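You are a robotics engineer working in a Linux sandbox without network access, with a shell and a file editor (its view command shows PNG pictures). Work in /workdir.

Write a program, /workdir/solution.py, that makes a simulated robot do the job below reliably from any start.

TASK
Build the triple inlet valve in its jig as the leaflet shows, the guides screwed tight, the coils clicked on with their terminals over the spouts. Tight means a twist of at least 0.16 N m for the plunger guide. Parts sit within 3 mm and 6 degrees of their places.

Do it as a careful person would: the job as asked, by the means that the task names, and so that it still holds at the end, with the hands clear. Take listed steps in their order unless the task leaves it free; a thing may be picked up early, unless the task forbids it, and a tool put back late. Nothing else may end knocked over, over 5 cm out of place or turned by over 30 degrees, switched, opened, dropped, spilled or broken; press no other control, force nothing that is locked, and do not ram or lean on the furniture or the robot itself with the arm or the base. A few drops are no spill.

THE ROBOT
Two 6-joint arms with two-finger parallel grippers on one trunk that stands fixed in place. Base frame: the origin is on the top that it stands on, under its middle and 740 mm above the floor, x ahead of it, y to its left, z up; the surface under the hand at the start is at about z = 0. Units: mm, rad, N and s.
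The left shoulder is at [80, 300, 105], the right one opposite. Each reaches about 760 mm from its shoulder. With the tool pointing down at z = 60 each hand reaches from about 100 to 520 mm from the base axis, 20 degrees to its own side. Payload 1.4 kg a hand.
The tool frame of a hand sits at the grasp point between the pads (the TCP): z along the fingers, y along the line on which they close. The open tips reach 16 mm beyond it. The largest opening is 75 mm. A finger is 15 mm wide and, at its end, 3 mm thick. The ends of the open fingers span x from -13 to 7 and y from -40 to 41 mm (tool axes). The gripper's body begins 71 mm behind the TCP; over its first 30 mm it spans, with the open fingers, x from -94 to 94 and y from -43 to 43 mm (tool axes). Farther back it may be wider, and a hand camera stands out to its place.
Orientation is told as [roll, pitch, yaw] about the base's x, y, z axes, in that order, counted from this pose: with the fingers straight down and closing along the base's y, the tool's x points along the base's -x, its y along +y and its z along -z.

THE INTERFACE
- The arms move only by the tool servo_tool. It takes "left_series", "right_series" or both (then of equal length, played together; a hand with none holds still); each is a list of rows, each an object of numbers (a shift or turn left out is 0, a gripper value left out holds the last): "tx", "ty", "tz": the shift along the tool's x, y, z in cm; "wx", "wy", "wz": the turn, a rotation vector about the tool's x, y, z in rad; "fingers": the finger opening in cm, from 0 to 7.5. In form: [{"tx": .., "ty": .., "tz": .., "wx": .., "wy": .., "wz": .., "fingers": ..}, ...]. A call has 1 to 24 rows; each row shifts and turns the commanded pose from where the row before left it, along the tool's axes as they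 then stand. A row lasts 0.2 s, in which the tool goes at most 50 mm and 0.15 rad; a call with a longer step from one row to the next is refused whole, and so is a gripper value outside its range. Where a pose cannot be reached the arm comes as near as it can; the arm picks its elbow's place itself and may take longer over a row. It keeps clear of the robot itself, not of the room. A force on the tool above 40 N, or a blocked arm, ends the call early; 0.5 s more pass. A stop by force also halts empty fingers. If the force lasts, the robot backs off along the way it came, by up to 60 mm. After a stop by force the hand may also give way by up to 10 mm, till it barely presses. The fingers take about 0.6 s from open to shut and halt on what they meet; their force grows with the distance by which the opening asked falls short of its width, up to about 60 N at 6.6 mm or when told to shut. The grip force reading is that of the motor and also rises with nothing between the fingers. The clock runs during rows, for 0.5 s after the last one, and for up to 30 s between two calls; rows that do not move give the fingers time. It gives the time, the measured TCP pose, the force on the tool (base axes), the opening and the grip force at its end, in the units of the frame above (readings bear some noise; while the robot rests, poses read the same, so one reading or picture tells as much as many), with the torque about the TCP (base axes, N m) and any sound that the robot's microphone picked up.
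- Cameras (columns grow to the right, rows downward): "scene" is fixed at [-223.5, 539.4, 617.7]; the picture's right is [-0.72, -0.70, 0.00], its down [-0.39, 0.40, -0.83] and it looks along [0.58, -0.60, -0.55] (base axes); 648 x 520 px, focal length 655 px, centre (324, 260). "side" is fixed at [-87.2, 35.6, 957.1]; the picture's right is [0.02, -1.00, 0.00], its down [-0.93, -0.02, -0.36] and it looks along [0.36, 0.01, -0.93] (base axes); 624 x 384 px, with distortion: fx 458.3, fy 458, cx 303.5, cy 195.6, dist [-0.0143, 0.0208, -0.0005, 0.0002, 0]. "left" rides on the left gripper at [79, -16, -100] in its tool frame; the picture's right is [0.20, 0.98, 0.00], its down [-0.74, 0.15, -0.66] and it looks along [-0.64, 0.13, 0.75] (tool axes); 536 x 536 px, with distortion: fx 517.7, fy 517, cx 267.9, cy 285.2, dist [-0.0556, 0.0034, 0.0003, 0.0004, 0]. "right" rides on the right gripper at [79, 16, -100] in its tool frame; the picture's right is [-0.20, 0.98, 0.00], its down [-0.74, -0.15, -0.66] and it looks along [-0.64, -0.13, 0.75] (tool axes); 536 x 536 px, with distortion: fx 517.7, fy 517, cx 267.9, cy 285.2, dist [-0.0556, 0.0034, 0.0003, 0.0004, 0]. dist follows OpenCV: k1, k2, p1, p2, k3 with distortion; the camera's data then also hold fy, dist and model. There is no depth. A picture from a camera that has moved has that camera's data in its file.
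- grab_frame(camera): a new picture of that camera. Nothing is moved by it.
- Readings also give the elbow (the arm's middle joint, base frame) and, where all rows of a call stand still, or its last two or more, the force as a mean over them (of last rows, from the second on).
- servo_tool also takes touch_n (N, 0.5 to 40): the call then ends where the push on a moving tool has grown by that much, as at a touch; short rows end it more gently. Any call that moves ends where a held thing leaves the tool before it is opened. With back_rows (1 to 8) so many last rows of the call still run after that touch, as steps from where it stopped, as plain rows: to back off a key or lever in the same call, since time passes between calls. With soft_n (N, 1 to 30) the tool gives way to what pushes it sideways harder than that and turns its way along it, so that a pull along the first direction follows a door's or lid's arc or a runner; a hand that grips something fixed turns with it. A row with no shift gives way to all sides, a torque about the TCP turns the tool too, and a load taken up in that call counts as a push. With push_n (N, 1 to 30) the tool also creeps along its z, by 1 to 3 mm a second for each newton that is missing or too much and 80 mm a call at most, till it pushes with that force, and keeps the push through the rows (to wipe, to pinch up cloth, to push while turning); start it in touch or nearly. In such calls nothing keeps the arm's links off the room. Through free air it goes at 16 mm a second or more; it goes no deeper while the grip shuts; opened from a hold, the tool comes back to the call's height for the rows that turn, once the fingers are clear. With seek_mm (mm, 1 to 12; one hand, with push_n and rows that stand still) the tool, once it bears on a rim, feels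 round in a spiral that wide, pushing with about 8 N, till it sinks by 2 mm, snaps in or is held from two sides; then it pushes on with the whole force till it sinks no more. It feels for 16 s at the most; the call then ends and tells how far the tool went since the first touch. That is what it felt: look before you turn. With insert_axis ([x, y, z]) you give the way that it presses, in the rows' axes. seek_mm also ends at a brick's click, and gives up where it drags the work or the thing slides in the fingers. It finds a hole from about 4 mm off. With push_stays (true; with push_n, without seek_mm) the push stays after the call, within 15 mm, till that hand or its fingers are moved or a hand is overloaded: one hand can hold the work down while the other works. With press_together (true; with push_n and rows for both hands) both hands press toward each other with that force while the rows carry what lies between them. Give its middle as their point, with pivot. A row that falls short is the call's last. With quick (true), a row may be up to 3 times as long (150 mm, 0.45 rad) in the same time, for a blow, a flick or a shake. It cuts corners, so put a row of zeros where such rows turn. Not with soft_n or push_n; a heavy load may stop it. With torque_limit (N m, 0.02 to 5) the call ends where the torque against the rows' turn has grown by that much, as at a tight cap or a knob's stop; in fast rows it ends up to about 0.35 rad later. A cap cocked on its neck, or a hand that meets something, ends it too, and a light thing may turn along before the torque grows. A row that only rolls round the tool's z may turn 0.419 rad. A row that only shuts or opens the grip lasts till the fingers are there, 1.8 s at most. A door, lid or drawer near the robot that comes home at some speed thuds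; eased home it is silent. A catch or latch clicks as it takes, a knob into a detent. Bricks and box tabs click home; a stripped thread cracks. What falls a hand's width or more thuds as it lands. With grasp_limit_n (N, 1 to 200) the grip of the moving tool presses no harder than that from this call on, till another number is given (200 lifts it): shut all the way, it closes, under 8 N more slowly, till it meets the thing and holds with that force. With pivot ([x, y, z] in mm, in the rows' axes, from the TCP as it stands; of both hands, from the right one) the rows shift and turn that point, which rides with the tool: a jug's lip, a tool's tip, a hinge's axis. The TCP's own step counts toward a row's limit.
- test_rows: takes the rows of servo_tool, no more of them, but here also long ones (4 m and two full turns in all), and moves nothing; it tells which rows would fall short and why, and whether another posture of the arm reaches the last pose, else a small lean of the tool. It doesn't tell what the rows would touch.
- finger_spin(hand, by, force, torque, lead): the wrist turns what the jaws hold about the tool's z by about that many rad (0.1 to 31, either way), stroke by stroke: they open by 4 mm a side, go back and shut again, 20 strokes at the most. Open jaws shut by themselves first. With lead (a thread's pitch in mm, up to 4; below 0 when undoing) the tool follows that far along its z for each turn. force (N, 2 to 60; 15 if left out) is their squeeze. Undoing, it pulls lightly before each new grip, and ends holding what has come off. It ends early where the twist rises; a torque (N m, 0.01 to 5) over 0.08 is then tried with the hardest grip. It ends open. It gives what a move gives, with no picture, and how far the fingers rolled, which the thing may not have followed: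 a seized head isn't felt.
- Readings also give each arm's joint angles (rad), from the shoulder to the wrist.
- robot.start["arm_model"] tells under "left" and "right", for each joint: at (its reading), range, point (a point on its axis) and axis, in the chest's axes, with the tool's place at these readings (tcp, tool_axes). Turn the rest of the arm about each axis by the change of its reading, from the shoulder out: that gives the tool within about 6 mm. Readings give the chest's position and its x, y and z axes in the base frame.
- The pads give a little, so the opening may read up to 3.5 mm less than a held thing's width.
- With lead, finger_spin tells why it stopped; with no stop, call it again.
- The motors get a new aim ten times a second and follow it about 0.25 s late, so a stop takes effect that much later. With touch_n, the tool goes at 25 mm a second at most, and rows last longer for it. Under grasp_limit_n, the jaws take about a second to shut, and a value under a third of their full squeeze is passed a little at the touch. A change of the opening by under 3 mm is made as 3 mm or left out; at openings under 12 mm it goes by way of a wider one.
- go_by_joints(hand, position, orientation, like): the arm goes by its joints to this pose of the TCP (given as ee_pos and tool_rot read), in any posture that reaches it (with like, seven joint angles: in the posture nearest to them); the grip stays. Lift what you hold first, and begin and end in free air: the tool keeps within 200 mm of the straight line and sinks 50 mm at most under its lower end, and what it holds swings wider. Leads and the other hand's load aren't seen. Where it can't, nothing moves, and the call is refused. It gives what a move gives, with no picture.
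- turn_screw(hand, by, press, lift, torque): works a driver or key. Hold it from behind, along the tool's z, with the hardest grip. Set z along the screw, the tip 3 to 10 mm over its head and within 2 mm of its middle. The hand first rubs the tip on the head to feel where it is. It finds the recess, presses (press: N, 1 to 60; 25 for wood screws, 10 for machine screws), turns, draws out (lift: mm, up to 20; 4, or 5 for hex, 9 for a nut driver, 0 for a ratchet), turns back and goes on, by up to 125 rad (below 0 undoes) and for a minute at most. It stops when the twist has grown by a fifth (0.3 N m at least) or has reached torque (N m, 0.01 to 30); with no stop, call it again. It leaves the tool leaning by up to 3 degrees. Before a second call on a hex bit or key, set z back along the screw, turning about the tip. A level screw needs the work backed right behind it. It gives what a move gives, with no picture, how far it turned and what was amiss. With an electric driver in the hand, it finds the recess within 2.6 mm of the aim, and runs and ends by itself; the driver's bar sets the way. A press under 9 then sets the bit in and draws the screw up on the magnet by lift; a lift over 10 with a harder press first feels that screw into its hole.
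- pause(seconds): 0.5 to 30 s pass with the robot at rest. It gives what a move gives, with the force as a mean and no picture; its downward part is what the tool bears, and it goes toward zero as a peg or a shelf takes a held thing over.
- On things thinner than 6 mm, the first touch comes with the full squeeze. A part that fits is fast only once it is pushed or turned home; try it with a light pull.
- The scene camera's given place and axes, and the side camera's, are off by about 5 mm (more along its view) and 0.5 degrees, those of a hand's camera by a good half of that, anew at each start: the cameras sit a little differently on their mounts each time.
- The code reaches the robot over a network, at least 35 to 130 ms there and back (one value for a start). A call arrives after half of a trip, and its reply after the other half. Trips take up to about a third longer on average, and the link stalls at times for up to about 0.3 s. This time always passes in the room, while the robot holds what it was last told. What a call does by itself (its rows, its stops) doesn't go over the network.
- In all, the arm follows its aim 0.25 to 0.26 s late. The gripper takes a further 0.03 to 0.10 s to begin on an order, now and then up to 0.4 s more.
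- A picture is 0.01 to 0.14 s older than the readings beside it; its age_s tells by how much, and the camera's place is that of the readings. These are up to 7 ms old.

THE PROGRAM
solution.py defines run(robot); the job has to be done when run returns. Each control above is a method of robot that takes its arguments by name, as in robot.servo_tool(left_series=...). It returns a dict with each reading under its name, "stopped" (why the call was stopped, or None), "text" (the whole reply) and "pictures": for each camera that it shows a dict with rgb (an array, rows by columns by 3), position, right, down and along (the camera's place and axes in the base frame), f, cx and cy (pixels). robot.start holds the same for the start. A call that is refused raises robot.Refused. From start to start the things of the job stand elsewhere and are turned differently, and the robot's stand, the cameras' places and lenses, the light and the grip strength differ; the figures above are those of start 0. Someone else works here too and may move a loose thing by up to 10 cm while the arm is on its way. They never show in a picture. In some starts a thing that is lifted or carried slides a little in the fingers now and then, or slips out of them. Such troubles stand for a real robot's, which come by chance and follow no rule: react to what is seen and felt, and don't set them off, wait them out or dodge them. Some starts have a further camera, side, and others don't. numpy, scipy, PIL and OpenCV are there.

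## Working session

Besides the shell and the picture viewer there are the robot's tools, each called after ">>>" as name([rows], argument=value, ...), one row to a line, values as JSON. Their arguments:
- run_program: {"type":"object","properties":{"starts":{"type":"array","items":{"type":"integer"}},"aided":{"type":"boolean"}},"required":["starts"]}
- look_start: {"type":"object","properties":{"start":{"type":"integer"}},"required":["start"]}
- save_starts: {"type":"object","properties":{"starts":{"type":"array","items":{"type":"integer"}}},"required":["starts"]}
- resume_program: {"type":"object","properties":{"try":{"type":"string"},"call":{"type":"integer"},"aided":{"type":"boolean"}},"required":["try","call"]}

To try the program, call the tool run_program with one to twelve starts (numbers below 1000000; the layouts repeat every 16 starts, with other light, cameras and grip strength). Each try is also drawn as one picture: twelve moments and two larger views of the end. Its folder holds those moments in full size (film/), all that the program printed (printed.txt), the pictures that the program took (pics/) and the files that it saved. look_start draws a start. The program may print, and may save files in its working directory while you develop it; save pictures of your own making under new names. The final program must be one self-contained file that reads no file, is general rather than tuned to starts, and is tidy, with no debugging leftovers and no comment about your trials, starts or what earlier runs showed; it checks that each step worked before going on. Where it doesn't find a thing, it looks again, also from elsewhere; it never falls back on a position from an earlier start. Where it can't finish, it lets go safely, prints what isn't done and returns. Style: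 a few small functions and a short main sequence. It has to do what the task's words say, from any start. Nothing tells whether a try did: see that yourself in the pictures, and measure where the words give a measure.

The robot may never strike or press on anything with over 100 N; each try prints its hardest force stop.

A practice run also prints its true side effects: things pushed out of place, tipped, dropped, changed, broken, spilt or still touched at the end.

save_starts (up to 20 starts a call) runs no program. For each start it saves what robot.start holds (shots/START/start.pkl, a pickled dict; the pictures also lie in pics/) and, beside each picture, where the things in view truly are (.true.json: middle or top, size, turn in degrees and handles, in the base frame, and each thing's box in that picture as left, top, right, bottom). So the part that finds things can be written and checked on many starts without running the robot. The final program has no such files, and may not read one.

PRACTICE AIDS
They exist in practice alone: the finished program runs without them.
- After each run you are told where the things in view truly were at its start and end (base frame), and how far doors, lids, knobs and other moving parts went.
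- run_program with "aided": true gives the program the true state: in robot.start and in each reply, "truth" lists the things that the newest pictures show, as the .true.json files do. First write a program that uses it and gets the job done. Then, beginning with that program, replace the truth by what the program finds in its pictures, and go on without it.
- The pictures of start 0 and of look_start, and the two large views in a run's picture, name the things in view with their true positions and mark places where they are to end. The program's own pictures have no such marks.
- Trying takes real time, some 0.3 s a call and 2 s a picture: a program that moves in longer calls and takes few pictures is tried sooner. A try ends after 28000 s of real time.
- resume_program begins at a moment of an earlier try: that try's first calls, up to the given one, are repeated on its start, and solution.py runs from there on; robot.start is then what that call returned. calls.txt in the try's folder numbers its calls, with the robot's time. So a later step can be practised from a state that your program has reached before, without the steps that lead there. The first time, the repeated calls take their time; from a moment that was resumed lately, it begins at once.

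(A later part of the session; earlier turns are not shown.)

```bash
cd /workdir && cat src/f_arm.py src/g_room.py src/h_measure.py
```

```text
# ---------------------------------------------------------------- what is known, and how well

class Belief:
    """One Kalman filter over the errors of the arms' models and of the things' poses."""

    def __init__(self):
        self.cov, self.owners = np.zeros((0, 0)), []

    def add(self, owner, cov):
        owner.slot = np.arange(len(cov)) + len(self.cov)
        self.cov = block_diag(self.cov, cov)
        self.owners.append(owner)

    def fade(self, slot, kept, cov):
        """Keeps only a share of what was learnt of some errors; they tend to the covariance `cov`."""
        kept = np.broadcast_to(kept, len(slot))
        self.cov[slot] *= kept[:, None]
        self.cov[:, slot] *= kept
        self.cov[np.ix_(slot, slot)] += cov * (1 - np.outer(kept, kept))

    def learn(self, H, before, after, change):
        """A pose that depends on the errors by H, of covariance `before`, was measured."""
        gain = self.cov @ H.T @ np.linalg.inv(before)
        self.cov -= gain @ (before - after) @ gain.T
        self.cov = (self.cov + self.cov.T) / 2
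        for owner in self.owners:
            owner.correct(gain[owner.slot] @ change)

    def pin(self, owner):
        """Takes a pose as exact from now on, so that all else is known relative to it."""
        H = np.eye(len(self.cov))[owner.slot]
        self.learn(H, H @ self.cov @ H.T, 1e-10 * np.eye(6), np.zeros(6))


# ---------------------------------------------------------------- the arms

BAND = np.array([4.5, 14, 13, 8, 8, 8]) / 1000
PLAY = np.radians([0.15, 0, 0, 0, 0.12, 0.08])
SCATTER = np.array([1.8, 2.6, 2.6, 2.0, 2.0, 2.2]) / 1000
SUBSETS = np.array(list(itertools.product((0, 1), repeat=6))[1:])
DRIFT = np.diag(np.radians([0.1, 0.07, 0.07, 0.12, 0.12, 0.15]) ** 2)


def row_of(move):
    return dict(zip(("tx", "ty", "tz", "wx", "wy", "wz"), np.r_[move[:3] / 10, move[3:]].tolist()))


def rows_between(a, b):
    move = as_step(inv(a) @ b)
    n = int(max(norm(move[:3]) / 48, norm(move[3:]) / 0.145)) + 1
    return [row_of(np.r_[turn(-move[3:] * i / n)[:3, :3] @ move[:3], move[3:]] / n) for i in range(n)]


class Arm:
    """An arm, with a model of how its true pose differs from its readings."""

    def __init__(self, robot, hand, belief):
        self.robot, self.hand, self.belief, self.chain = robot, hand, belief, Chain(robot.start, hand)
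        self.errors = np.zeros((5, 6))
        self.offset, self.sag, self.drift, self.stand, self.flange = self.errors
        self.sag[3:5] = 0.42 * DEG
        belief.add(self, block_diag(np.eye(6) * (2.2 * DEG) ** 2, np.eye(6) * (0.2 * DEG) ** 2, DRIFT,
                                    spread(5, 5, 5, 1.5, 1.5, 1.5), spread(1.5, 1.5, 1.5, 0.6, 0.6, 0.6)))
        self.play, self.lead = np.zeros(6), np.outer((-0.8, 0.8), BAND)
        self.q = self.load = self.grip = None
        self.read(robot.start)
        self.command, self.snapped, self.is_cramped, self.shunned = self.told, False, False, []
        self.mount = inv(self.told) @ View(robot.start["pictures"][hand]).pose

    def correct(self, change):
        self.errors += change.reshape(5, 6)

    def read(self, reply):
        axes = Rotation.from_euler("xyz", reply[self.hand + "_tool_rot"]).as_matrix()
        self.told = pose(axes, reply[self.hand + "_ee_pos"]) @ DOWN
        self.opening, self.reply = reply[self.hand + "_width"], reply
        self.pass_through(self.chain.solve(self.told))

    def pass_through(self, q):
        moved, self.q = (0 * q if self.q is None else q - self.q), q
        self.play = np.clip(self.play - moved, -PLAY, PLAY)
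        kept = np.exp(-abs(moved) / 0.08 - norm(moved) / 0.5)
        self.drift *= kept
        self.belief.fade(self.slot[12:18], kept, DRIFT)

    def torques(self, q):
        """What the hand's weight puts on the joints (N m)."""
        points, axes = self.chain.joints(q)
        return -0.011 * np.cross(axes, apply(self.chain.frames(q)[-1], (-44, 0, -105)) - points)[:, 2]

    def slack(self, q):
        """True angles less read ones."""
        return self.offset + self.sag * self.torques(q) + self.drift + self.play

    def frames(self, q):
        """The true frames of links and tool at the readings q."""
        found = [step(self.stand) @ T for T in self.chain.frames(q + self.slack(self.q))]
        return found[:-1] + [found[-1] @ step(self.flange)]

    @property
    def tool(self):
        return self.frames(self.q)[-1]

    def solve(self, tools):
        """The readings at which the tool truly has these poses."""
        return self.chain.solve(inv(step(self.stand)) @ tools @ inv(step(self.flange))) - self.slack(self.q)

    def sensitivity(self):
        """The tool's step for a change of each of the errors."""
        J = self.chain.jacobian(self.q + self.slack(self.q))
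        return np.c_[J, J * self.torques(self.q), J, adjoint(inv(self.tool)), np.eye(6)]

    def call(self, rows, **options):
        """Runs some rows; tells whether they ran to their end."""
        self.read(self.robot.servo_tool(**{self.hand + "_series": rows}, **options))
        self.snapped |= "snap" in self.reply["text"]
        stopped, fell_short = self.reply["stopped"], "out of reach" in self.reply["text"]
        if stopped or fell_short:
            self.command = self.told
        if fell_short and not stopped:
            self.hold_still()
        return not (stopped or fell_short)

    def hold_still(self):
        """Commands the pose that the arm has, so that it is known again where the next rows begin."""
        place, axes, angles = (self.reply[self.hand + key] for key in ("_ee_pos", "_tool_rot", "_joint angles"))
        with contextlib.suppress(self.robot.Refused):
            self.read(self.robot.go_by_joints(hand=self.hand, position=place, orientation=axes, like=angles))

    def send(self, postures, then=(), **options):
        """Commands the postures one after the other, and then some plain rows."""
        poses = [self.command, *self.chain.frames(np.array(postures))[-1]]
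        rows, self.command = [row for a, b in zip(poses, poses[1:]) for row in rows_between(a, b)] + [*then], poses[-1]
        return all(self.call(rows[i:i + 24], **options) for i in range(0, len(rows), 24))

    def led(self, ways):
        """What a command has to run ahead of joints that move these ways, for their friction."""
        return np.where(ways > 0, self.lead[1], np.where(ways < 0, self.lead[0], self.lead.mean(0)))

    def meets_itself(self, commands):
        """Asks the robot, where the arm is cramped, whether it would refuse these commands."""
        if not self.is_cramped:
            return False
        some = np.linspace(0, len(commands) - 1, min(len(commands), 24)).round().astype(int)
        poses = [self.command, *self.chain.frames(np.array(commands)[some])[-1]]
        rows = [row_of(as_step(inv(a) @ b)) for a, b in zip(poses, poses[1:])]
        try:
            return "would meet" in self.robot.test_rows(**{self.hand + "_series": rows})["text"]
        except self.robot.Refused:
            return True

    def learn_lead(self, ways):
        lag = (self.chain.solve(self.command) - self.q).clip(-2.5 * BAND, 2.5 * BAND)
        self.lead += 0.3 * (lag - self.lead) * [ways < 0, ways > 0]

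    def follow(self, path, pace=32.0, free=True, **options):
        """Goes through the postures, by at most `pace` mm a row, easing in and out."""
        corners = np.array([self.q, *path])
        fine = np.vstack([np.linspace(a, b, 20, endpoint=False) for a, b in zip(corners, corners[1:])] + [path[-1]])
        places = self.chain.frames(fine)[-1][:, :3, 3]
        way = np.r_[0, np.cumsum(np.maximum(norm(np.diff(places, axis=0)), 290 * norm(np.diff(fine, axis=0))) + 1e-9)]
        n = int(way[-1] / pace) + 3
        marks = np.cumsum(np.minimum(np.arange(1, n + 1), np.arange(n, 0, -1)).clip(max=3))
        postures = np.transpose([np.interp(marks / marks[-1] * way[-1], way, angles) for angles in fine.T])
        moves = np.diff([self.q, *postures], axis=0)
        for least in (0.003, 0.02, np.inf):
            ways = moves * (abs(moves).sum(0) > least)
            commands = postures + self.led(ways)
            if not self.meets_itself(commands):
                break
        for q in postures[:-1] if free else ():
            self.pass_through(q)
        whole = self.send([*commands, commands[-1]], **options)
        if whole and free:
            self.learn_lead(ways[-1])
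        return whole

    def glide(self, goal, pace=12.0, free=True):
        """Moves the tool straight to a pose."""
        start, move = self.tool, as_step(inv(self.tool) @ goal)
        path = self.solve(np.array([start @ step(move * share) for share in np.linspace(0.25, 1, 4)]))
        if self.chain.leeway(path).min() < -0.025 or not self.follow(path, pace, free):
            raise Trouble("the hand could not go where it should")

    def settle(self, goal, across=0.5, along=1.0, point=(0, 0, 16), tries=8):
        """Nudges the fewest joints till a point of the tool is within these distances of its goal."""
        scale = np.array([across, across, along, 1.0 * DEG, 1.0 * DEG, 1.2 * DEG])
        kick = np.full(6, 0.4)
        for _ in range(tries):
            weigh = adjoint(shift(*-apply(self.tool, point)) @ self.tool) / scale[:, None]
            error, J = weigh @ as_step(inv(self.tool) @ goal), weigh @ self.chain.jacobian(self.q)
            if max(norm(error[:2]), *abs(error[2:])) < 1:
                break
            moves = np.linalg.pinv(J * SUBSETS[:, None]) @ error * SUBSETS
            move = moves[np.argmin(norm(moves @ J.T - error) ** 2 + SUBSETS @ (norm(J.T) * SCATTER) ** 2)]
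            ways, before = np.sign(move), self.q
            aim = before + move + ways * (PLAY + ways * self.play) + self.led(ways)
            nudge = [aim + ways * kick * BAND, aim, aim]
            if self.meets_itself(nudge) or not self.send(nudge):
                break
            self.learn_lead(ways)
            stuck = (self.q - before) * ways < np.minimum(abs(move) / 2, 0.002)
            kick = np.where(stuck, kick + 0.5, 0.4)

    def set_fingers(self, opening, squeeze=None):
        """Opens or shuts the fingers, with the joints unloaded so that they do not creep meanwhile."""
        rows = [{"fingers": max(opening, 0) / 10}, {"tx": 0.0}]
        options = {"grasp_limit_n": squeeze} if squeeze else {}
        if not self.send([self.q + self.led(0)] * 2, rows, **options):
            self.call(rows, **options)


# ---------------------------------------------------------------- the work cell and the room in it

def beads(a, b, radius, gap=None):
    """Spheres (x, y, z, radius) along a line."""
    centres = np.linspace(a, b, int(np.ceil(norm(np.subtract(a, b)) / (gap or radius))) + 1)
    return np.c_[centres, np.full(len(centres), radius)]


def moved(T, spheres):
    centres = apply(T, spheres[:, :3])
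    return np.concatenate([centres, np.broadcast_to(spheres[:, 3:], centres.shape[:-1] + (1,))], -1)


def gaps_between(spheres, others):
    """For each row of `spheres` its least distance from `others` (one set, or one for each row)."""
    a, b = spheres[..., :3], others[..., :3]
    squares = (a ** 2).sum(-1)[..., None] + (b ** 2).sum(-1)[..., None, :] - 2 * a @ np.swapaxes(b, -1, -2)
    return (np.sqrt(squares.clip(0)) - spheres[..., 3:] - others[..., None, :, 3]).min((-1, -2))


def hand_spheres(arm, opening):
    camera = arm.mount[:3, 3] + (2, 0, -3)
    found = [beads((-44, 0, -112), (-44, 0, -130), 31), beads((-15, 0, -115), camera, 13), beads(camera, camera, 17)]
    found += [beads((x, -30, -84), (x, 30, -84), 14, 25) for x in (-80, -56, -32, -8)]
    for z, back, radius in ((14.3, -6, 1.7), (8, -11.5, 2.2), (0, -18.5, 3), (-11, -28, 4), (-24, -39, 6.5),
                            (-42, -54, 10), (-66, -94, 10)):
        for y in (radius + opening / 2, -radius - opening / 2):
            found.append(beads((back + radius, y, z), (8 - radius, y, z), radius, 2.4 * radius + 2))
    return np.vstack(found)


LINKS = (beads((0, 0, -70), (15, 0, 0), 52), beads((45, 0, 0), (264, 0, 0), 36, 30),
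         np.vstack([beads((0, 0, 0), (55, 0, 50), 52), beads((100, 0, 45), (252, 0, 0), 38)]),
         beads((10, 0, 30), (74, 0, 42), 38), beads((0, 0, 0), (20, 0, 0), 33))
POLE = np.vstack([beads((0, 0, 15), (0, 0, 40), 62), beads((0, 0, 75), (0, 0, 75), 48),
                  beads((-12, 0, 120), (-190, 0, 560), 30)])


def gaps_to_feet(cell, spheres):
    """Like gaps_between, for the boxes round the arms' feet that the robot's own guard keeps the hands out of."""
    feet = np.array([arm.chain.base * (1, 1, 0) for arm in cell.arms])
    beyond = abs(spheres[..., :3] - feet[:, None, None]) - (36, 108, 53)
    return (norm(beyond.clip(0)) + beyond.max(-1).clip(max=0) - spheres[..., 3] - 5).min((0, 2))


def link_spheres(frames):
    return [moved(T, spheres) for T, spheres in zip(frames, LINKS)]


def folded(arm, swing):
    """A tightly folded posture, swung outward, with the hand above everything on the table."""
    return np.array([swing * np.sign(arm.chain.base[1]), -2.05, 2.0, 1.35, 0, 0])


def parked(arm):
    """The posture in which an arm leaves the most room to the other one."""
    return folded(arm, 50 * DEG) + (0, 0.38, -0.33, 0.1, 0, 0)


class Thing:
    """A thing and its pose: in the room, or in the tool's frame while an arm holds it."""

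    def __init__(self, kind, at, cov, belief):
        self.kind, self.pose, self.source, self.belief = kind, at, at, belief
        self.holder, self.done, self.covers = None, False, []
        belief.add(self, cov)

    def correct(self, change):
        self.pose = self.pose @ step(change)

    def put(self, at, cov):
        self.pose = at
        self.belief.fade(self.slot, 0.0, cov)

    @property
    def world(self):
        return self.holder.tool @ self.pose if self.holder else self.pose

    @property
    def squashed(self):
        return self.kind.upright is DIAPHRAGM and self.holder is not None

    @property
    def parts(self):
        """The thing's model; rubber is squashed between the fingers."""
        if not self.squashed:
            return self.kind.parts
        squash, across = np.eye(4), self.pose[1, :3]
        squash[:3, :3] -= np.outer(across, across) * np.clip(1 - (self.holder.opening + 0.4) / 12, 0, 0.6)
        return placed(squash, self.kind.parts)

    @property
    def stirs(self):
        """How the thing may have moved since its last picture: covariances, and how much better each has to fit."""
        if self.holder:
            to_thing, down = adjoint(inv(self.pose) @ shift(z=10)), np.r_[self.world[2, :3], 0, 0, 0]
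            usual, pivoted = (to_thing @ cov @ to_thing.T for cov in
                              (spread(0.15, 0.08, 0.25, 0.15, 0.5, 0.3), spread(1.2, 0.6, 2, 1.2, 10, 2.4)))
            return [(usual, 1), (3 * usual + 25 * np.outer(down, down), 1.15), (pivoted, 1.4)]
        usual = spread(0.4, 0.4, 0.03, 0.05, 0.05, 0.3) * bool(self.kind.grips)
< truncated lines 313-320 >
        points = apply(inv(self.world), np.atleast_2d(points))
        gaps = outside(self.kind.planes, points)
        near = gaps < 20
        gaps[near] = np.maximum(gaps[near], np.min([outside(planes, points[near]) for planes in self.kind.pieces], 0))
        return gaps


UNKNOWN_HEIGHT = 35.0  # kept free over the table while parts are unaccounted for
STRAY_HEIGHT = 16.0  # kept free on every journey, as someone may have moved a part


class Cell:
    """The robot and everything that is known around it."""

    def __init__(self, robot):
        self.robot, self.belief, self.things = robot, Belief(), []
        self.arms = [Arm(robot, hand, self.belief) for hand in ("left", "right")]
        self.lost, self.hints, self.failures, self.results = [], [], [], {}
        self.floor, self.margins, self.dice = UNKNOWN_HEIGHT, 1.0, np.random.default_rng(0)

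    def add(self, kind, at, cov):
        self.things.append(Thing(kind, at, cov, self.belief))
        return self.things[-1]

    def all(self, *kinds):
        return [thing for thing in self.things if thing.kind in kinds]

    def lose(self, thing):
        """Notes that a thing has to be looked for, near where it was last."""
        self.things.remove(thing)
        self.things, thing.done = self.things + thing.covers, False
        self.lost.append((thing.kind.upright, thing.middle * (1, 1, 0)))

    def other(self, arm):
        return self.arms[arm is self.arms[0]]

    def bounds(self):
        """The corners of the space that is taken to be free of walls."""
        places = np.array([(0, -470, 0), (570, 470, 0)] + [t.middle for t in self.things if t.kind.grips])
        return np.r_[places.min(0)[:2] - (400, 135), self.floor], places.max(0) + (120, 135, 1000)


def clearance(cell, arm, q, opening, without=(), floor=0.0):
    """For an array of postures, the distances to what the robot guards, the other arm, the pole and the room."""
    frames, other = arm.frames(q), cell.other(arm)
    hand = hand_spheres(arm, opening)
    if arm.load and arm.load not in without:
        hand = np.vstack([hand, np.pad(apply(arm.load.pose, arm.load.kind.skin), ((0, 0), (0, 1)))])
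    as_read, hand, links = moved(arm.chain.frames(q)[-1], hand), moved(frames[-1], hand), link_spheres(frames)
    spheres = np.concatenate([hand, *links[1:]], 1)
    resting = other.frames(parked(other))
    resting = np.vstack([*link_spheres(resting), moved(resting[-1], hand_spheres(other, 75)[::3] + (0, 0, 0, 10))])
    guarded = np.minimum(gaps_to_feet(cell, as_read), gaps_between(hand, np.concatenate(links[:2], 1)))
    to_robot = guarded, gaps_between(spheres, resting) - 10, gaps_between(spheres, POLE)
    low, high = cell.bounds()
    low[2] = max(low[2], floor)
    least = (np.minimum(spheres[..., :3] - low, high - spheres[..., :3]) - spheres[..., 3:]).min((1, 2))
    owner, spheres = np.repeat(np.arange(len(q)), spheres.shape[1]), spheres.reshape(-1, 4)
    for thing in cell.things:
        if not thing.holder and thing not in without:
            near = np.flatnonzero(spheres[:, 2] - spheres[:, 3] < thing.middle[2] + thing.kind.size + 30)
            near = near[norm(spheres[near, :3] - thing.middle) - spheres[near, 3] < thing.kind.size + 30]
            gaps = thing.distance(spheres[near, :3]) - spheres[near, 3] - 8 * (thing.kind is LEAFLET)
            np.minimum.at(least, owner[near], gaps)
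    return np.array([*to_robot, least])


def pose_costs(cell, arm, tools, opening, rise=0.0, without=(), margin=2.5):
    """How awkward each tool pose is, with the way up from it; infinite where it cannot be taken."""
    flat = tools.reshape(-1, 4, 4)
    q = np.array([arm.solve(shift(z=z) @ flat) for z in ((0, rise / 2, rise) if rise else (0,))])
    leeway, room = arm.chain.leeway(q).min(0), np.zeros((len(flat), 4))
    able = np.flatnonzero(leeway > 0.03)
    for some in np.array_split(able, len(able) // 300 + 1) if len(able) else ():
        room[some] = np.min([clearance(cell, arm, row[some], opening, without) for row in q], 0).T
    costs = (((0.22 - leeway).clip(0) / 0.1) ** 2 + norm((np.add(margin, (9, 7, 12, 9)) - room).clip(0) / 3) ** 2
             + 12 * (1 + flat[:, 2, 2]) + 0.15 * q[0, :, 5] ** 2
             + sum(cost * np.exp(-(norm(q - posture).min(0) / near) ** 2) for posture, near, cost in arm.shunned))
    return np.where((room + (5, 0, 0, 0)).min(1) > margin, costs, np.inf).reshape(tools.shape[:-2])


def is_refused(cell, arm, path):
    """Whether the robot's own guard would stop an arm on this way; notes if the way is cramped."""
    corners, shares = [arm.q, *path], np.sin(np.linspace(0, np.pi / 2, 24 // len(path) + 1)[1:, None]) ** 2
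    q = np.vstack([a + shares * (b - a) for a, b in zip(corners, corners[1:])])
    arm.is_cramped = clearance(cell, arm, q, arm.opening)[:3].min() < 35
    return arm.meets_itself(q)


def routes(cell, arm, goal):
    """Yields ever longer ways to the goal that are well clear of everything, from lazily checked road maps."""
    ends = np.array([arm.q, goal])
    cramped = clearance(cell, arm, ends, arm.opening, floor=STRAY_HEIGHT)[:, None] - 3

    def roomy(q):
        wanted = np.min(cramped + 55 * norm(q[:, None, :5] - ends[:, :5]), -1).clip(max=8 + 16 * cell.margins)
        in_range = arm.chain.leeway(q) > min(arm.chain.leeway(ends).min() - 0.01, 0.02)
        return in_range & (clearance(cell, arm, q, arm.opening, floor=STRAY_HEIGHT) > wanted).all(0)

    for count, scatter in ((0, 0), (60, 0.15), (150, 0.35), (250, 0.7)):
        nodes = arm.q + cell.dice.uniform(-0.4, 1.4, (count, 1)).clip(0, 1) * (goal - arm.q)
        nodes += scatter * (cell.dice.normal(size=(count, 6)) - (0, 0.6, 0.3, 0, 0, 0))
        nodes = np.vstack([ends, nodes[roomy(nodes)] if count else nodes])
        lengths, checked = norm(nodes[:, None] - nodes) + 0.3, set()
        for _ in range(250):
            before = dijkstra(lengths, indices=1, return_predecessors=True)[1]
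            if before[0] < 0:
                break
            route = [0]
            while route[-1] != 1:
                route.append(before[route[-1]])
            for a, b in zip(route, route[1:]):
                if (a, b) not in checked and not roomy(np.linspace(*nodes[[a, b]], int(lengths[a, b] / 0.04))).all():
                    break
                checked.add((a, b))
            else:
                yield nodes[route[1:]]
                a, b = route[:2] if is_refused(cell, arm, nodes[route[1:2]]) else route[-2:]
            lengths[a, b] = lengths[b, a] = 0


def go_to(cell, arm, goal, sink=0.0):
    """Takes an arm to a posture from which its hand can go straight down by `sink`."""
    bottom = arm.solve(shift(z=-sink) @ arm.frames(goal)[-1])
    onward = [bottom + arm.led(np.trunc((bottom - goal) / 0.02))] if sink else []
    for path in itertools.islice(routes(cell, arm, goal), 12 * (arm.chain.leeway(goal) > -0.02)):
        if not is_refused(cell, arm, [*path, *onward]):
            if not all(arm.follow([q]) for q in path):
                raise Trouble("the arm was stopped on its way")
            return
    arm.shunned += [(goal, 0.33, 3), (goal, 0.025, 25 * (1 - cell.margins))]
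    raise Unreachable("there is no free way for the arm")


def travel(cell, arm, goal, sink=0.0):
    """Like go_to, with the other arm parked first."""
    other = cell.other(arm)
    if norm(other.q - parked(other)) > 0.15:
        go_to(cell, other, parked(other))
    if norm(arm.q - goal) > 0.01:
        go_to(cell, arm, goal, sink)


# ---------------------------------------------------------------- measuring with a hand's camera

FIT_NOISE = spread(0.1, 0.1, 0.1, 0.1, 0.1, 0.1)
ON_TABLE = spread(8, 8, 0.2, 0.2, 0.2, 10)
LEAST_SCORE = {JIG: 0.6, RACK: 0.55, LEAFLET: 0.6, BODY: 0.28, PLUNGER: 0.3}


def hand_view(arm):
    view = View(arm.robot.grab_frame(camera=arm.hand)["pictures"][arm.hand])
    view.screened[int(view.project(apply(inv(arm.mount), (8, 0, -58)))[1]):] = 1
    view.pose = arm.tool @ arm.mount
    return view


def fit_mount(arm):
    """Where the camera truly sits, from the open fingers in its picture: score and pose."""
    view, parts, guess = hand_view(arm), fingers_model(arm.opening), inv(arm.mount)
    start = max((slide(view, parts, shift(z=depth) @ guess, 40) for depth in np.arange(-21, 22, 1.5)), key=first)[1]
    cov = adjoint(arm.mount) @ spread(2.5, 2.5, 5, 0.4, 0.4, 0.4) @ adjoint(arm.mount).T
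    fit, _, score = refine(view, parts, start, guess, cov, widths=(5, 4, 3, 2, 1, 1))
    return score, inv(fit)


def screens_for(cell, arm, thing, camera):
    """The solids that may hide a thing, in the camera's frame."""
    found = placed(inv(arm.mount), fingers_model(arm.opening - 1) + fingers_model(arm.opening + 3))
    ray = thing.middle - camera[:3, 3]
    for other in cell.things:
        to = other.middle - camera[:3, 3]
        apart = np.arccos(np.clip(unit(ray) @ unit(to), -1, 1))
        if other is not thing and apart < thing.kind.size / norm(ray) + other.kind.size / norm(to):
            if norm(to) - other.kind.size < norm(ray) + thing.kind.size:
                found += placed(inv(camera) @ other.world, other.parts)
    return found


def extent(view, parts, T, screens):
    """Through how many little squares of the picture a model's edges run; a fit gains nothing by hiding them."""
    return len(np.unique(view.outline(parts, T, screens, gap=3.0)[1] // 6, axis=0))


def fit_model(view, thing, guess, cov, screens):
    """The best fit near a guess: score, change of pose and its covariance. None if the thing is out of view."""
    J = view.outline(thing.parts, guess, screens, gap=10.0)[3]
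    if len(J) < 8:
        return None
    doubt = np.sqrt(np.percentile(np.sum(J @ cov * J, 1), 80))
    starts, widths = [guess], (2.5, 1.5, 1, 1)
    if doubt > 3:
        draws = np.random.default_rng(0).multivariate_normal(np.zeros(6), cov, 10 * (doubt > 8), check_valid="ignore")
        slid = [slide(view, thing.parts, guess @ step(draw), 3 * doubt + 4, screens)
                for draw in (np.zeros(6), *draws, *-draws)]
        starts = [start for _, start in sorted(slid, key=lambda found: -found[0])[:3]]
        widths = (5, 4, 3, 2, 1.5, 1, 1) if doubt > 12 else (3, 2, 1.5, 1, 1)
    fits = []
    for start in starts:
        fit, after, score = refine(view, thing.parts, start, guess, cov, screens, widths)
        change = as_step(inv(guess) @ fit)
        if thing.holder and norm(change[3:]) > 5 * DEG:
            score *= min(1, 1.1 * extent(view, thing.parts, fit, screens) / extent(view, thing.parts, guess, screens))
        fits.append((score * (change @ np.linalg.solve(cov, change) < 30), change, after))
    return max(fits, key=first)


def tempered(before, after, change):
    """The covariance after a fit, with the less trust in it the farther it has moved the pose."""
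    known = np.linalg.inv(before)
    blur = np.linalg.inv(np.linalg.inv(after) - known + 1e-6 * np.eye(6)) + np.diag((0.04 * change) ** 2)
    return np.linalg.inv(np.linalg.inv(blur) + known)


def measure(cell, arm, view, thing, least=0.0):
    """Fits a thing where it is expected in the picture, and learns from it.

    Tells whether it is there, or None if the picture cannot tell."""
    camera, belief = arm.tool @ arm.mount, cell.belief
    guess, screens = inv(camera) @ thing.world, screens_for(cell, arm, thing, camera)
    H = np.zeros((6, len(belief.cov)))
    H[:, thing.slot] = np.eye(6)
    if not thing.holder:
        H[:, arm.slot] = -adjoint(inv(thing.pose) @ arm.tool) @ arm.sensitivity()
    score = 0.0
    for stir, gain in thing.stirs:
        size_error = (0.3 if gain == 1 else 0.12) * (3 if thing.squashed else 1)
        depth = np.r_[inv(guess)[:3, 3] * size_error / thing.kind.size, 0, 0, 0]
        cov = H @ belief.cov @ H.T + stir + FIT_NOISE + np.outer(depth, depth)
        found = fit_model(view, thing, guess, cov, screens)
        if found is None:
            return None
        if found[0] >= gain * score:
            (score, change, after), before, slack = found, cov, stir
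        if score > 0.62:
            break
    if score < (least or LEAST_SCORE.get(thing.kind, 0.4)):
        return False
    belief.cov[np.ix_(thing.slot, thing.slot)] += slack
    belief.learn(H, before, tempered(before, after, change), change)
    return True


def look(cell, arm, *things, least=0.0):
    """Takes a picture and measures the things in it; tells for each whether it was seen."""
    view = hand_view(arm)
    return [measure(cell, arm, view, thing, least * (thing is things[-1])) for thing in things]


def slant(cameras, point):
    """The sine of the angle from the vertical under which cameras see a point."""
    return norm(unit(cameras[..., :3, 3] - point)[..., :2])


def viewpoints(cell, arm, point, ranges, least_slant=0.0):
    """Tool poses that have a point in the free part of the picture, and their costs."""
    sights = arm.mount[:3, 3] + np.outer(ranges, arm.mount[:3, :3] @ unit(np.array([0, -0.2, 1])))
    leans = turns(Y, np.radians([-30, -15, 0, 15, 30, 45]))[:, None] @ turns(X, np.radians([-25, 0, 25]))
    axes = (turns(Z, np.radians(np.arange(0, 360, 24)))[:, None, None] @ DOWN @ leans).reshape(-1, 4, 4)
    tools = np.concatenate([shift(*point) @ axes @ shift(*-sight) for sight in sights])
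    steep = -(tools @ arm.mount)[:, 2, 2]
    costs = pose_costs(cell, arm, tools, arm.opening, margin=28) + 4 * (1 - steep)
    return tools, np.where((steep > 0.5) & (slant(tools @ arm.mount, point) >= least_slant), costs, np.inf)


def go_and_see(cell, point, ranges=(215, 270), least_slant=0.0):
    """Brings either hand's camera to bear on a point, each time a little otherwise; returns the arm."""
    tools, costs = zip(*(viewpoints(cell, arm, point, ranges, least_slant) for arm in cell.arms))
    costs = [cost + 0.5 * norm(arm.solve(some) - arm.q) + 3 * (norm(arm.solve(some) - arm.q) < 0.5)
             + cell.dice.uniform(0, 2, len(cost)) for arm, some, cost in zip(cell.arms, tools, costs)]
    if np.isinf(np.min(costs)):
        raise Unreachable("a place on the table cannot be seen")
    side, which = best(np.array(costs))
    travel(cell, cell.arms[side], cell.arms[side].solve(tools[side][which]))
    return cell.arms[side]


def calibrate(cell, arm, jig):
    """Learns the arm's errors by looking at the jig from postures as unlike as may be."""
    tools, costs = viewpoints(cell, arm, jig.middle, (190, 240))
    postures, seen = arm.solve(tools), 0
    novelty = np.full(len(tools), 3.0)
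    for _ in range(10):
        posture = postures[np.argmin(0.15 * costs - novelty)]
        with contextlib.suppress(Trouble):
            travel(cell, arm, posture)
            seen += bool(look(cell, arm, jig)[0])
        novelty = np.minimum(novelty, norm((postures - posture) * (1.5, 1.5, 1.5, 1, 1.3, 0.6)) * 2)
        if seen == 5:
            return
    raise Trouble("the jig is not seen by the " + arm.hand + " hand")
```

```bash
cd /workdir && sed -n 92,112p src/g_room.py; cat src/k_handle.py src/d_parts.py
```

```text
    @property
    def stirs(self):
        """How the thing may have moved since its last picture: covariances, and how much better each has to fit."""
        if self.holder:
            to_thing, down = adjoint(inv(self.pose) @ shift(z=10)), np.r_[self.world[2, :3], 0, 0, 0]
            usual, pivoted = (to_thing @ cov @ to_thing.T for cov in
                              (spread(0.15, 0.08, 0.25, 0.15, 0.5, 0.3), spread(1.2, 0.6, 2, 1.2, 10, 2.4)))
            return [(usual, 1), (3 * usual + 25 * np.outer(down, down), 1.15), (pivoted, 1.4)]
        usual = spread(0.4, 0.4, 0.03, 0.05, 0.05, 0.3) * bool(self.kind.grips)
        return [(usual, 1), (64 * usual, 1.15)][:1 + (usual.any() and self.kind is not PLUNGER)]

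    @property
    def middle(self):
        return apply(self.world, self.kind.middle)

    def distance(self, points):
        """How far points lie outside the thing, at the least."""
        points = apply(inv(self.world), np.atleast_2d(points))
        gaps = outside(self.kind.planes, points)
        near = gaps < 20
        gaps[near] = np.maximum(gaps[near], np.min([outside(planes, points[near]) for planes in self.kind.pieces], 0))
# ---------------------------------------------------------------- picking and placing

def opening_for(cell, grip):
    return 75 if grip.aside else grip.width + 6 + 9 * cell.margins


def rise_for(kind):
    """How far the hand has to rise from a grip for its fingers to clear the thing."""
    return kind.height - apply(kind.grips[0].holds[0], 16 * Z)[2] + 20


def grip_costs(cell, thing, places, rise=0.0, without=(), kind=None):
    """Costs [place, arm, hold, spin] of holding the thing at these places."""
    kind = kind or thing.kind
    spun, rise = np.array(places)[:, None, None] @ kind.spins, max(rise, rise_for(kind))
    return np.stack([np.concatenate([
        pose_costs(cell, arm, spun @ grip.holds[:, None], opening_for(cell, grip), rise, [thing, *without], grip.margin)
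        + grip.bother for grip in kind.grips], 1) for arm in cell.arms], 1)


def seat_costs(cell, thing, places, rise, without=(), kind=None):
    """Like grip_costs, where only the usual grip will do."""
    costs = grip_costs(cell, thing, places, rise, without, kind)
    costs[:, :, len((kind or thing.kind).grips[0].holds):] = np.inf
    return costs


def neighbours(cell, thing):
    """The large things next to a thing, which help to measure it."""
    return [t for t in cell.all(JIG, RACK, BODY) if t is not thing and norm(t.middle - thing.middle) < t.kind.size + 10]


def reach_for(cell, arm, thing, grip, hold):
    """Brings the open fingers down round a thing, to `hold` in the thing's frame."""
    kind, arm.grip = thing.kind, grip
    arm.set_fingers(opening_for(cell, grip))
    travel(cell, arm, arm.solve(shift(z=rise_for(kind)) @ thing.pose @ hold), rise_for(kind))
    for height in (rise_for(kind) - 14, 0):
        if not look(cell, arm, *neighbours(cell, thing), thing)[-1]:
            cell.lose(thing)
            raise Trouble("the " + kind.name + " is not where it was")
        if not height and cell.margins < 1:
            arm.settle(shift(z=rise_for(kind) - 14) @ thing.pose @ hold, 0.8, 2)
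        arm.glide(shift(z=height) @ thing.pose @ hold)
        if (arm.tool - thing.pose @ hold)[2, 3] > height + 20:
            raise Trouble("the hand is held up over the " + kind.name)


def is_gripping(arm):
    return arm.grip.width / 3 - 0.5 < arm.opening < arm.grip.width + 3


def close_on(cell, arm, thing, hold, within=0.9):
    """Shuts the fingers on a thing; once more if the hand has crept meanwhile."""
    opening = arm.opening
    for tries_left in (2, 1, 0):
        look(cell, arm, *neighbours(cell, thing), thing)
        arm.settle(thing.pose @ hold, within, within)
        if arm.grip.aside:
            arm.set_fingers(arm.grip.width + 6, 20)
        arm.set_fingers(0, arm.grip.squeeze)
        if not is_gripping(arm):
            raise Trouble("the fingers did not close on the " + thing.kind.name)
        if not tries_left or abs((arm.tool - thing.pose @ hold)[2, 3]) < 2 * within:
            return
        arm.set_fingers(opening)


def put_in_hand(thing, held):
    thing.put(held, adjoint(inv(held)) @ spread(0.8, 0.3, 0.8, 1, 1.5, 2) @ adjoint(inv(held)).T)


def pick(cell, arm, thing, grip, hold):
    reach_for(cell, arm, thing, grip, hold)
    close_on(cell, arm, thing, hold)
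    arm.load, thing.holder, thing.source = thing, arm, thing.pose
    missed_by = as_step(inv(arm.tool) @ thing.pose @ hold) * (1, 0, 1, 0, 1, 0)
    put_in_hand(thing, step(missed_by) @ shift(0, grip.aside) @ inv(hold))
    if grip.aside:
        arm.glide(arm.tool @ shift(z=-15))
    arm.glide(shift(z=rise_for(thing.kind)) @ arm.tool, 9)
    check_hold(cell, arm)


def check_hold(cell, arm, *others):
    """Measures the held thing, and the others, in one picture; returns the kinds that are missed among those."""
    held, *seen = look(cell, arm, arm.load, *others)
    if held is False or not is_gripping(arm):
        raise Trouble("the " + arm.load.kind.name + " is no longer as it was gripped")
    return {other.kind for other, is_there in zip(others, seen) if is_there is False}


def release(arm):
    """Opens the fingers a little; less so if they meet something, lest they take it along."""
    arm.set_fingers(arm.grip.width + 9)
    if arm.opening < arm.grip.width + 7:
        arm.set_fingers(arm.opening - 3.2)


def let_go(arm, at, cov, rise, kind=None):
    thing = arm.load
    release(arm)
    arm.load, thing.holder, thing.kind = None, None, kind or thing.kind
    thing.put(at, cov)
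    arm.glide(shift(z=rise) @ arm.tool, 9)


def free_spots(cell, thing, count):
    """Some places on the table that lie well within reach and away from everything else."""
    spots = np.c_[cell.dice.uniform((110, -430), (430, 430), (600, 2)), np.full(600, 5.0)]
    reaches = np.array([norm(spots[:, :2] - arm.chain.base[:2]) for arm in cell.arms]).min(0)
    room = np.min([t.distance(spots) for t in cell.things if t is not thing] + [norm(spots) - 110], 0) - thing.kind.size
    good = np.argsort((50 - room).clip(0) + (abs(reaches - 300) - 90).clip(0), kind="stable")[:count]
    return [shift(*spot[:2]) for spot in spots[good[room[good] > 15]]]


def around(spots, count):
    return [spot @ turn(Z * yaw) for spot in spots for yaw in np.arange(count) * 2 * np.pi / count]


def fetch(cell, thing, places, there):
    """Picks a thing up for one of the places, whose grip costs are `there`; returns arm, place and spin.

    Where no grip suits both ends, the thing is first moved to a spot from which one does."""
    kind = thing.kind
    for _ in range(4):
        here = grip_costs(cell, thing, [thing.pose])
        goals, ends, costs = places, there, here.min(-1) + there.min(-1)
        if costs.min() > there.min() + here.min() + 7 or np.isinf(costs.min()):
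            spots = around(free_spots(cell, thing, 12), 1 if kind.is_round else 8)
            via = grip_costs(cell, thing, spots)
            onward = (via.min(-1) + there.min((0, -1))).min((1, 2), keepdims=True)
            relay = here.min(-1) + via.min(-1) + onward.clip(max=200) + 5
            if relay.min() < costs.min():
                goals, ends, costs = spots, via, relay
        if np.isinf(costs.min()):
            raise Unreachable("the " + kind.name + " cannot be gripped where it is")
        place, side, which = best(costs)
        arm, start, (grip, hold) = cell.arms[side], kind.spins[here[0, side, which].argmin()], kind.holds[which]
        spin = kind.spins[ends[place, side, which].argmin()] @ inv(start)
        pick(cell, arm, thing, grip, start @ hold)
        if goals is places:
            return arm, place, spin
        set_down(cell, arm, goals[place] @ spin)
    raise Trouble("the " + kind.name + " cannot be brought to its place")


def set_down(cell, arm, place, kind=None, rests=None):
    """Puts the held thing on the table; it may come to rest otherwise than it is let go."""
    thing, rise = arm.load, rise_for(kind or arm.load.kind)
    travel(cell, arm, arm.solve(shift(z=rise) @ place @ inv(thing.pose)), rise)
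    look(cell, arm, thing, *cell.all(JIG))
    arm.glide(shift(z=8) @ place @ inv(thing.pose))
    arm.glide(shift(z=-0.5) @ place @ inv(thing.pose), 4, free=False)
    let_go(arm, place if rests is None else rests, spread(4, 4, 0.2, 0.2, 0.2, 4), rise, kind)


# ---------------------------------------------------------------- the things of the job

PITCH = 55.0
ALONG_X = turn(Y * 90 * DEG)
ALONG_Y = turn(X * -90 * DEG)


def jig_model():
    """The plate with its label, cradles, screws and pin; the spouts are to point along -x."""
    parts = model(box((-49.6, 49.6), (-99.4, 99.4), (0, 8)), box((-48, -36), (-50, 50), (7, 8.05)))
    for s in (1, -1):
        bar = [(75.8, 8), (87.8, 8), (87.8, 20), (78.3, 20), (75.8, 17.4)]
        parts += model(Block([(x, s * y, z) for x in (-28.8, 28.8) for y, z in bar]))
        for t in (1, -1):
            cheek = [(16.8, 8), (28.8, 8), (28.8, 20), (19.3, 20), (16.8, 17.4)]
            parts += model(Block([(t * x, s * y, z) for y in (66.8, 75.8) for x, z in cheek]))
            parts += placed(shift(t * 41, s * 91), model(rod(4.05, 7, 8.2, [2])))
    return parts + placed(shift(-24, -27.5), model(rod(4.95, 8, 19.7)))


def rack_model():
    parts = model(box((-62.4, 62.4), (-17.8, 17.8), (0, 15.8)))
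    return parts + [(rod(4, 15, 15.85, [2]), shift(x)) for x in (-40, 0, 40)]


def body_model():
    cup = model(Lathe([(0, 10.5), (14.9, 10.5), (14.9, 24.8), (14.4, 24.9), (14.4, 32.5), (13.2, 33), (11.86, 33),
                       (11.86, 26), (0, 26)], [2, 6]))
    spout = model(Lathe([(0, 14), (5.35, 14), (5.35, 31.5), (6.2, 31.5), (4.85, 39.1), (0, 39.1)], [3, 4]))
    parts = model(box((-15.8, 15.8), (-75, 75), (0, 10.5)))
    for y in (-PITCH, 0, PITCH):
        parts += placed(shift(0, y), cup) + placed(shift(0, y, 7) @ inv(ALONG_X), spout)
    parts += placed(shift(0, 27.5, 13.3) @ ALONG_X, model(rod(12.5, 9.5, 35.7, [2]), rod(9, 35, 35.8, [2])))
    return parts + placed(shift(0, 0, 13.2) @ ALONG_Y, model(rod(9, -PITCH, PITCH, [])))


def diaphragm_model():
    return model(Lathe([(0, 1.6), (11.1, 1.6), (11.1, 3.3), (9.1, 3.3), (9.1, 4.45), (6, 4.45), (6, 18.8), (4.75, 19.2),
                        (3.4, 18.3), (3.4, 10), (0, 10)], [1, 2, 4, 5, 6, 7]))


def plunger_model():
    """The lower end has a black band."""
    return model(Lathe([(0, 0), (2.3, 0), (3.15, 0.9), (3.15, 4.1), (3.15, 29.1), (2.3, 30.1), (0, 30.1)],
                       [2, 3, 4, 5]))


def guide_model():
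    return model(Lathe([(0, 25), (7.5, 25), (7.5, 9.1), (16, 9.1), (16, 0), (17.9, 0), (18.5, 13.7), (10.25, 13.7),
                        (10.25, 24.1), (6, 24.1), (6, 49.4), (4.4, 51.1), (0, 51.1)], [2, 4, 5, 6, 7, 8, 10, 11]))


def coil_model():
    """The terminals point along -x."""
    parts = model(*(box((-12.4, 12.4), (-14.4, 14.4), zs) for zs in ((0, 0.6), (23.1, 23.6))),
                  rod(6.4, 23, 23.65, [2]), rod(13.1, 0.6, 23.1, [1]), box((-18.9, -10), (-7.8, 7.8), (9.3, 20.4)))
    for s in (1, -1):
        parts += model(box((-8.45, 8.45), (s * 13.4, s * 14.4), (0.6, 23.1)),
                       box((-27.1, -18.9), (s * 3.6, s * 4.4), (11.8, 17.5)))
    return parts


def leaflet_model():
    return model(Block([(x, y, z) for y in (-210, 210) for x, z in ((-96, 0), (96, 0), (0, 265))]))


FINGER = [(7.3, 0, 16), (7.3, 2.85, 16), (-4.65, 0, 16), (-4.65, 2.85, 16),
          (7.55, 0.8, -10.9), (7.55, 7.4, -10.9), (-28.3, 0.8, -10.9), (-28.3, 3, -10.9),
          (8, 3, -48), (7.9, 22.4, -48), (-58.8, 2.85, -48), (-58.8, 10, -48),
          (8, 3, -68), (8, 30, -68), (-94, 3, -68), (-94, 12, -68)]
FINGERS = {side: model(*(Block(np.array(FINGER[i:i + 8]) * (1, side, 1), lines) for i, lines in
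                         ((0, [(0, 1), (0, 2), (1, 5), (2, 6)]), (4, [(1, 5), (2, 6)]), (8, [])))) for side in (1, -1)}


def fingers_model(opening):
    return [part for side in (1, -1) for part in placed(shift(0, side * opening / 2), FINGERS[side])]


Grip = collections.namedtuple("Grip", "width squeeze holds bother margin aside")


def grips(width, squeeze, tips, middle, yaws, leans, bother=0.0, aside=0.0):
    """Tool poses that hold the point `middle` of a part, with the lowest fingertip at the height `tips`.

    In a cramped place the wide open hand may stand `aside`; one finger then draws the part to the middle."""
    holds = []
    for yaw, lean in itertools.product(np.radians(yaws), np.radians(leans)):
        beyond = (middle[2] - tips - 6 * abs(np.sin(lean))) / np.cos(lean)
        holds.append(shift(*middle) @ turn(Z * yaw) @ DOWN @ turn(Y * lean) @ shift(-0.5, aside, beyond - 16))
    return Grip(width, squeeze, np.array(holds), bother, min(2.5, tips - 2), aside)


def planes_round(corners):
    return np.unique(ConvexHull(corners).equations.round(3), axis=0)


def outside(planes, points):
    return (points @ planes[:, :3].T + planes[:, 3]).max(-1)


class Kind:
    """What is known of a sort of thing: its shape, and the grips that suit it, the usual one first."""

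    def __init__(self, name, parts, *grips, is_round=False):
        self.name, self.parts, self.grips, self.is_round = name, parts, grips, is_round
        self.holds = [(grip, hold) for grip in grips for hold in grip.holds]
        self.upright, self.lie, self.rests = self, np.eye(4), [self]
        self.spins = turns(Z, np.radians(np.arange(0, 360, 15 if is_round else 360)))
        pieces = [apply(at, solid.corners) for solid, at in parts]
        corners = np.vstack(pieces)
        self.corners, self.planes = corners[ConvexHull(corners).vertices], planes_round(corners)
        self.skin = np.vstack([self.corners, *(along_line(a, b, 20)[0] for a, b in
                                               itertools.combinations(pieces[0], 2) if norm(a - b) > 100)])
        self.pieces = [planes_round(piece) for piece in pieces]
        self.middle = (corners.min(0) + corners.max(0)) / 2
        self.size, self.height = norm(corners - self.middle).max(), corners[:, 2].max()

    def lying(self, tilt, along, height, *grips, spin=0):
        """Adds a way of lying: tipped toward x, with the point `along` its axis at this height over the origin."""
        lie = shift(z=height) @ turn(Y * tilt * DEG) @ turn(Z * spin * DEG) @ shift(z=-along)
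        kind = Kind(self.name, placed(lie, self.parts), *grips)
        kind.upright, kind.lie = self, lie
        self.rests.append(kind)
        return kind


LEANS = (0, 10, -10, 20, -20, 30, -30, 40, -40)
JIG = Kind("jig", jig_model())
RACK = Kind("rack", rack_model())
LEAFLET = Kind("leaflet", leaflet_model())
BODY = Kind("valve body", body_model(), grips(29, 35, 24.5, 30 * Z, range(0, 360, 30), LEANS))
DIAPHRAGM = Kind("diaphragm", diaphragm_model(), grips(12, 3, 10.5, 15.5 * Z, [0], (*LEANS, 45, -45)),
                 *(grips(12, 3, 8, (1, 0, 14), [0], [42], 1, aside) for aside in (17, -17)), is_round=True)
PLUNGER = Kind("plunger", plunger_model(), grips(6, 20, 17, 24 * Z, [0], LEANS), is_round=True)
GUIDE = Kind("plunger guide", guide_model(), grips(20.5, 35, 16.5, 21.5 * Z, [0], LEANS), is_round=True)
COIL = Kind("coil", coil_model(), grips(28.8, 55, 8, 16 * Z, (0, 180), (*LEANS, 25, -25)),
            grips(40, 10, 9, (-7, 0, 15), (90, 270), LEANS, 8))
STEEP = (*LEANS, 35, -35, 44, -44)
LYING_PLUNGER = PLUNGER.lying(90, 16, 3.15, grips(6, 20, 0.4, 3.15 * Z, (0, 180), (*STEEP, 48, -48)))
GUIDE.lying(109, 7, 20, grips(37, 25, 12, 20 * Z, (0, 180), STEEP),
            grips(12, 25, 5, (30, 0, 10), [0], (0, 10, 20, 30, 40), 8))
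DIAPHRAGM.lying(108, 11, 8.1, grips(12, 3, 3, 8.1 * Z, (0, 180), STEEP))
COIL.lying(90, 12, 13.1, grips(28.8, 40, 5, 13 * Z, (0, 180), STEEP))
COIL.lying(90, 12, 14.4, grips(40, 10, 6, (0, -7, 14.4), (0, 180), STEEP), spin=90)
COIL.lying(90, 12, 14.4, grips(40, 10, 6, (0, 7, 14.4), (0, 180), STEEP), spin=-90)
```

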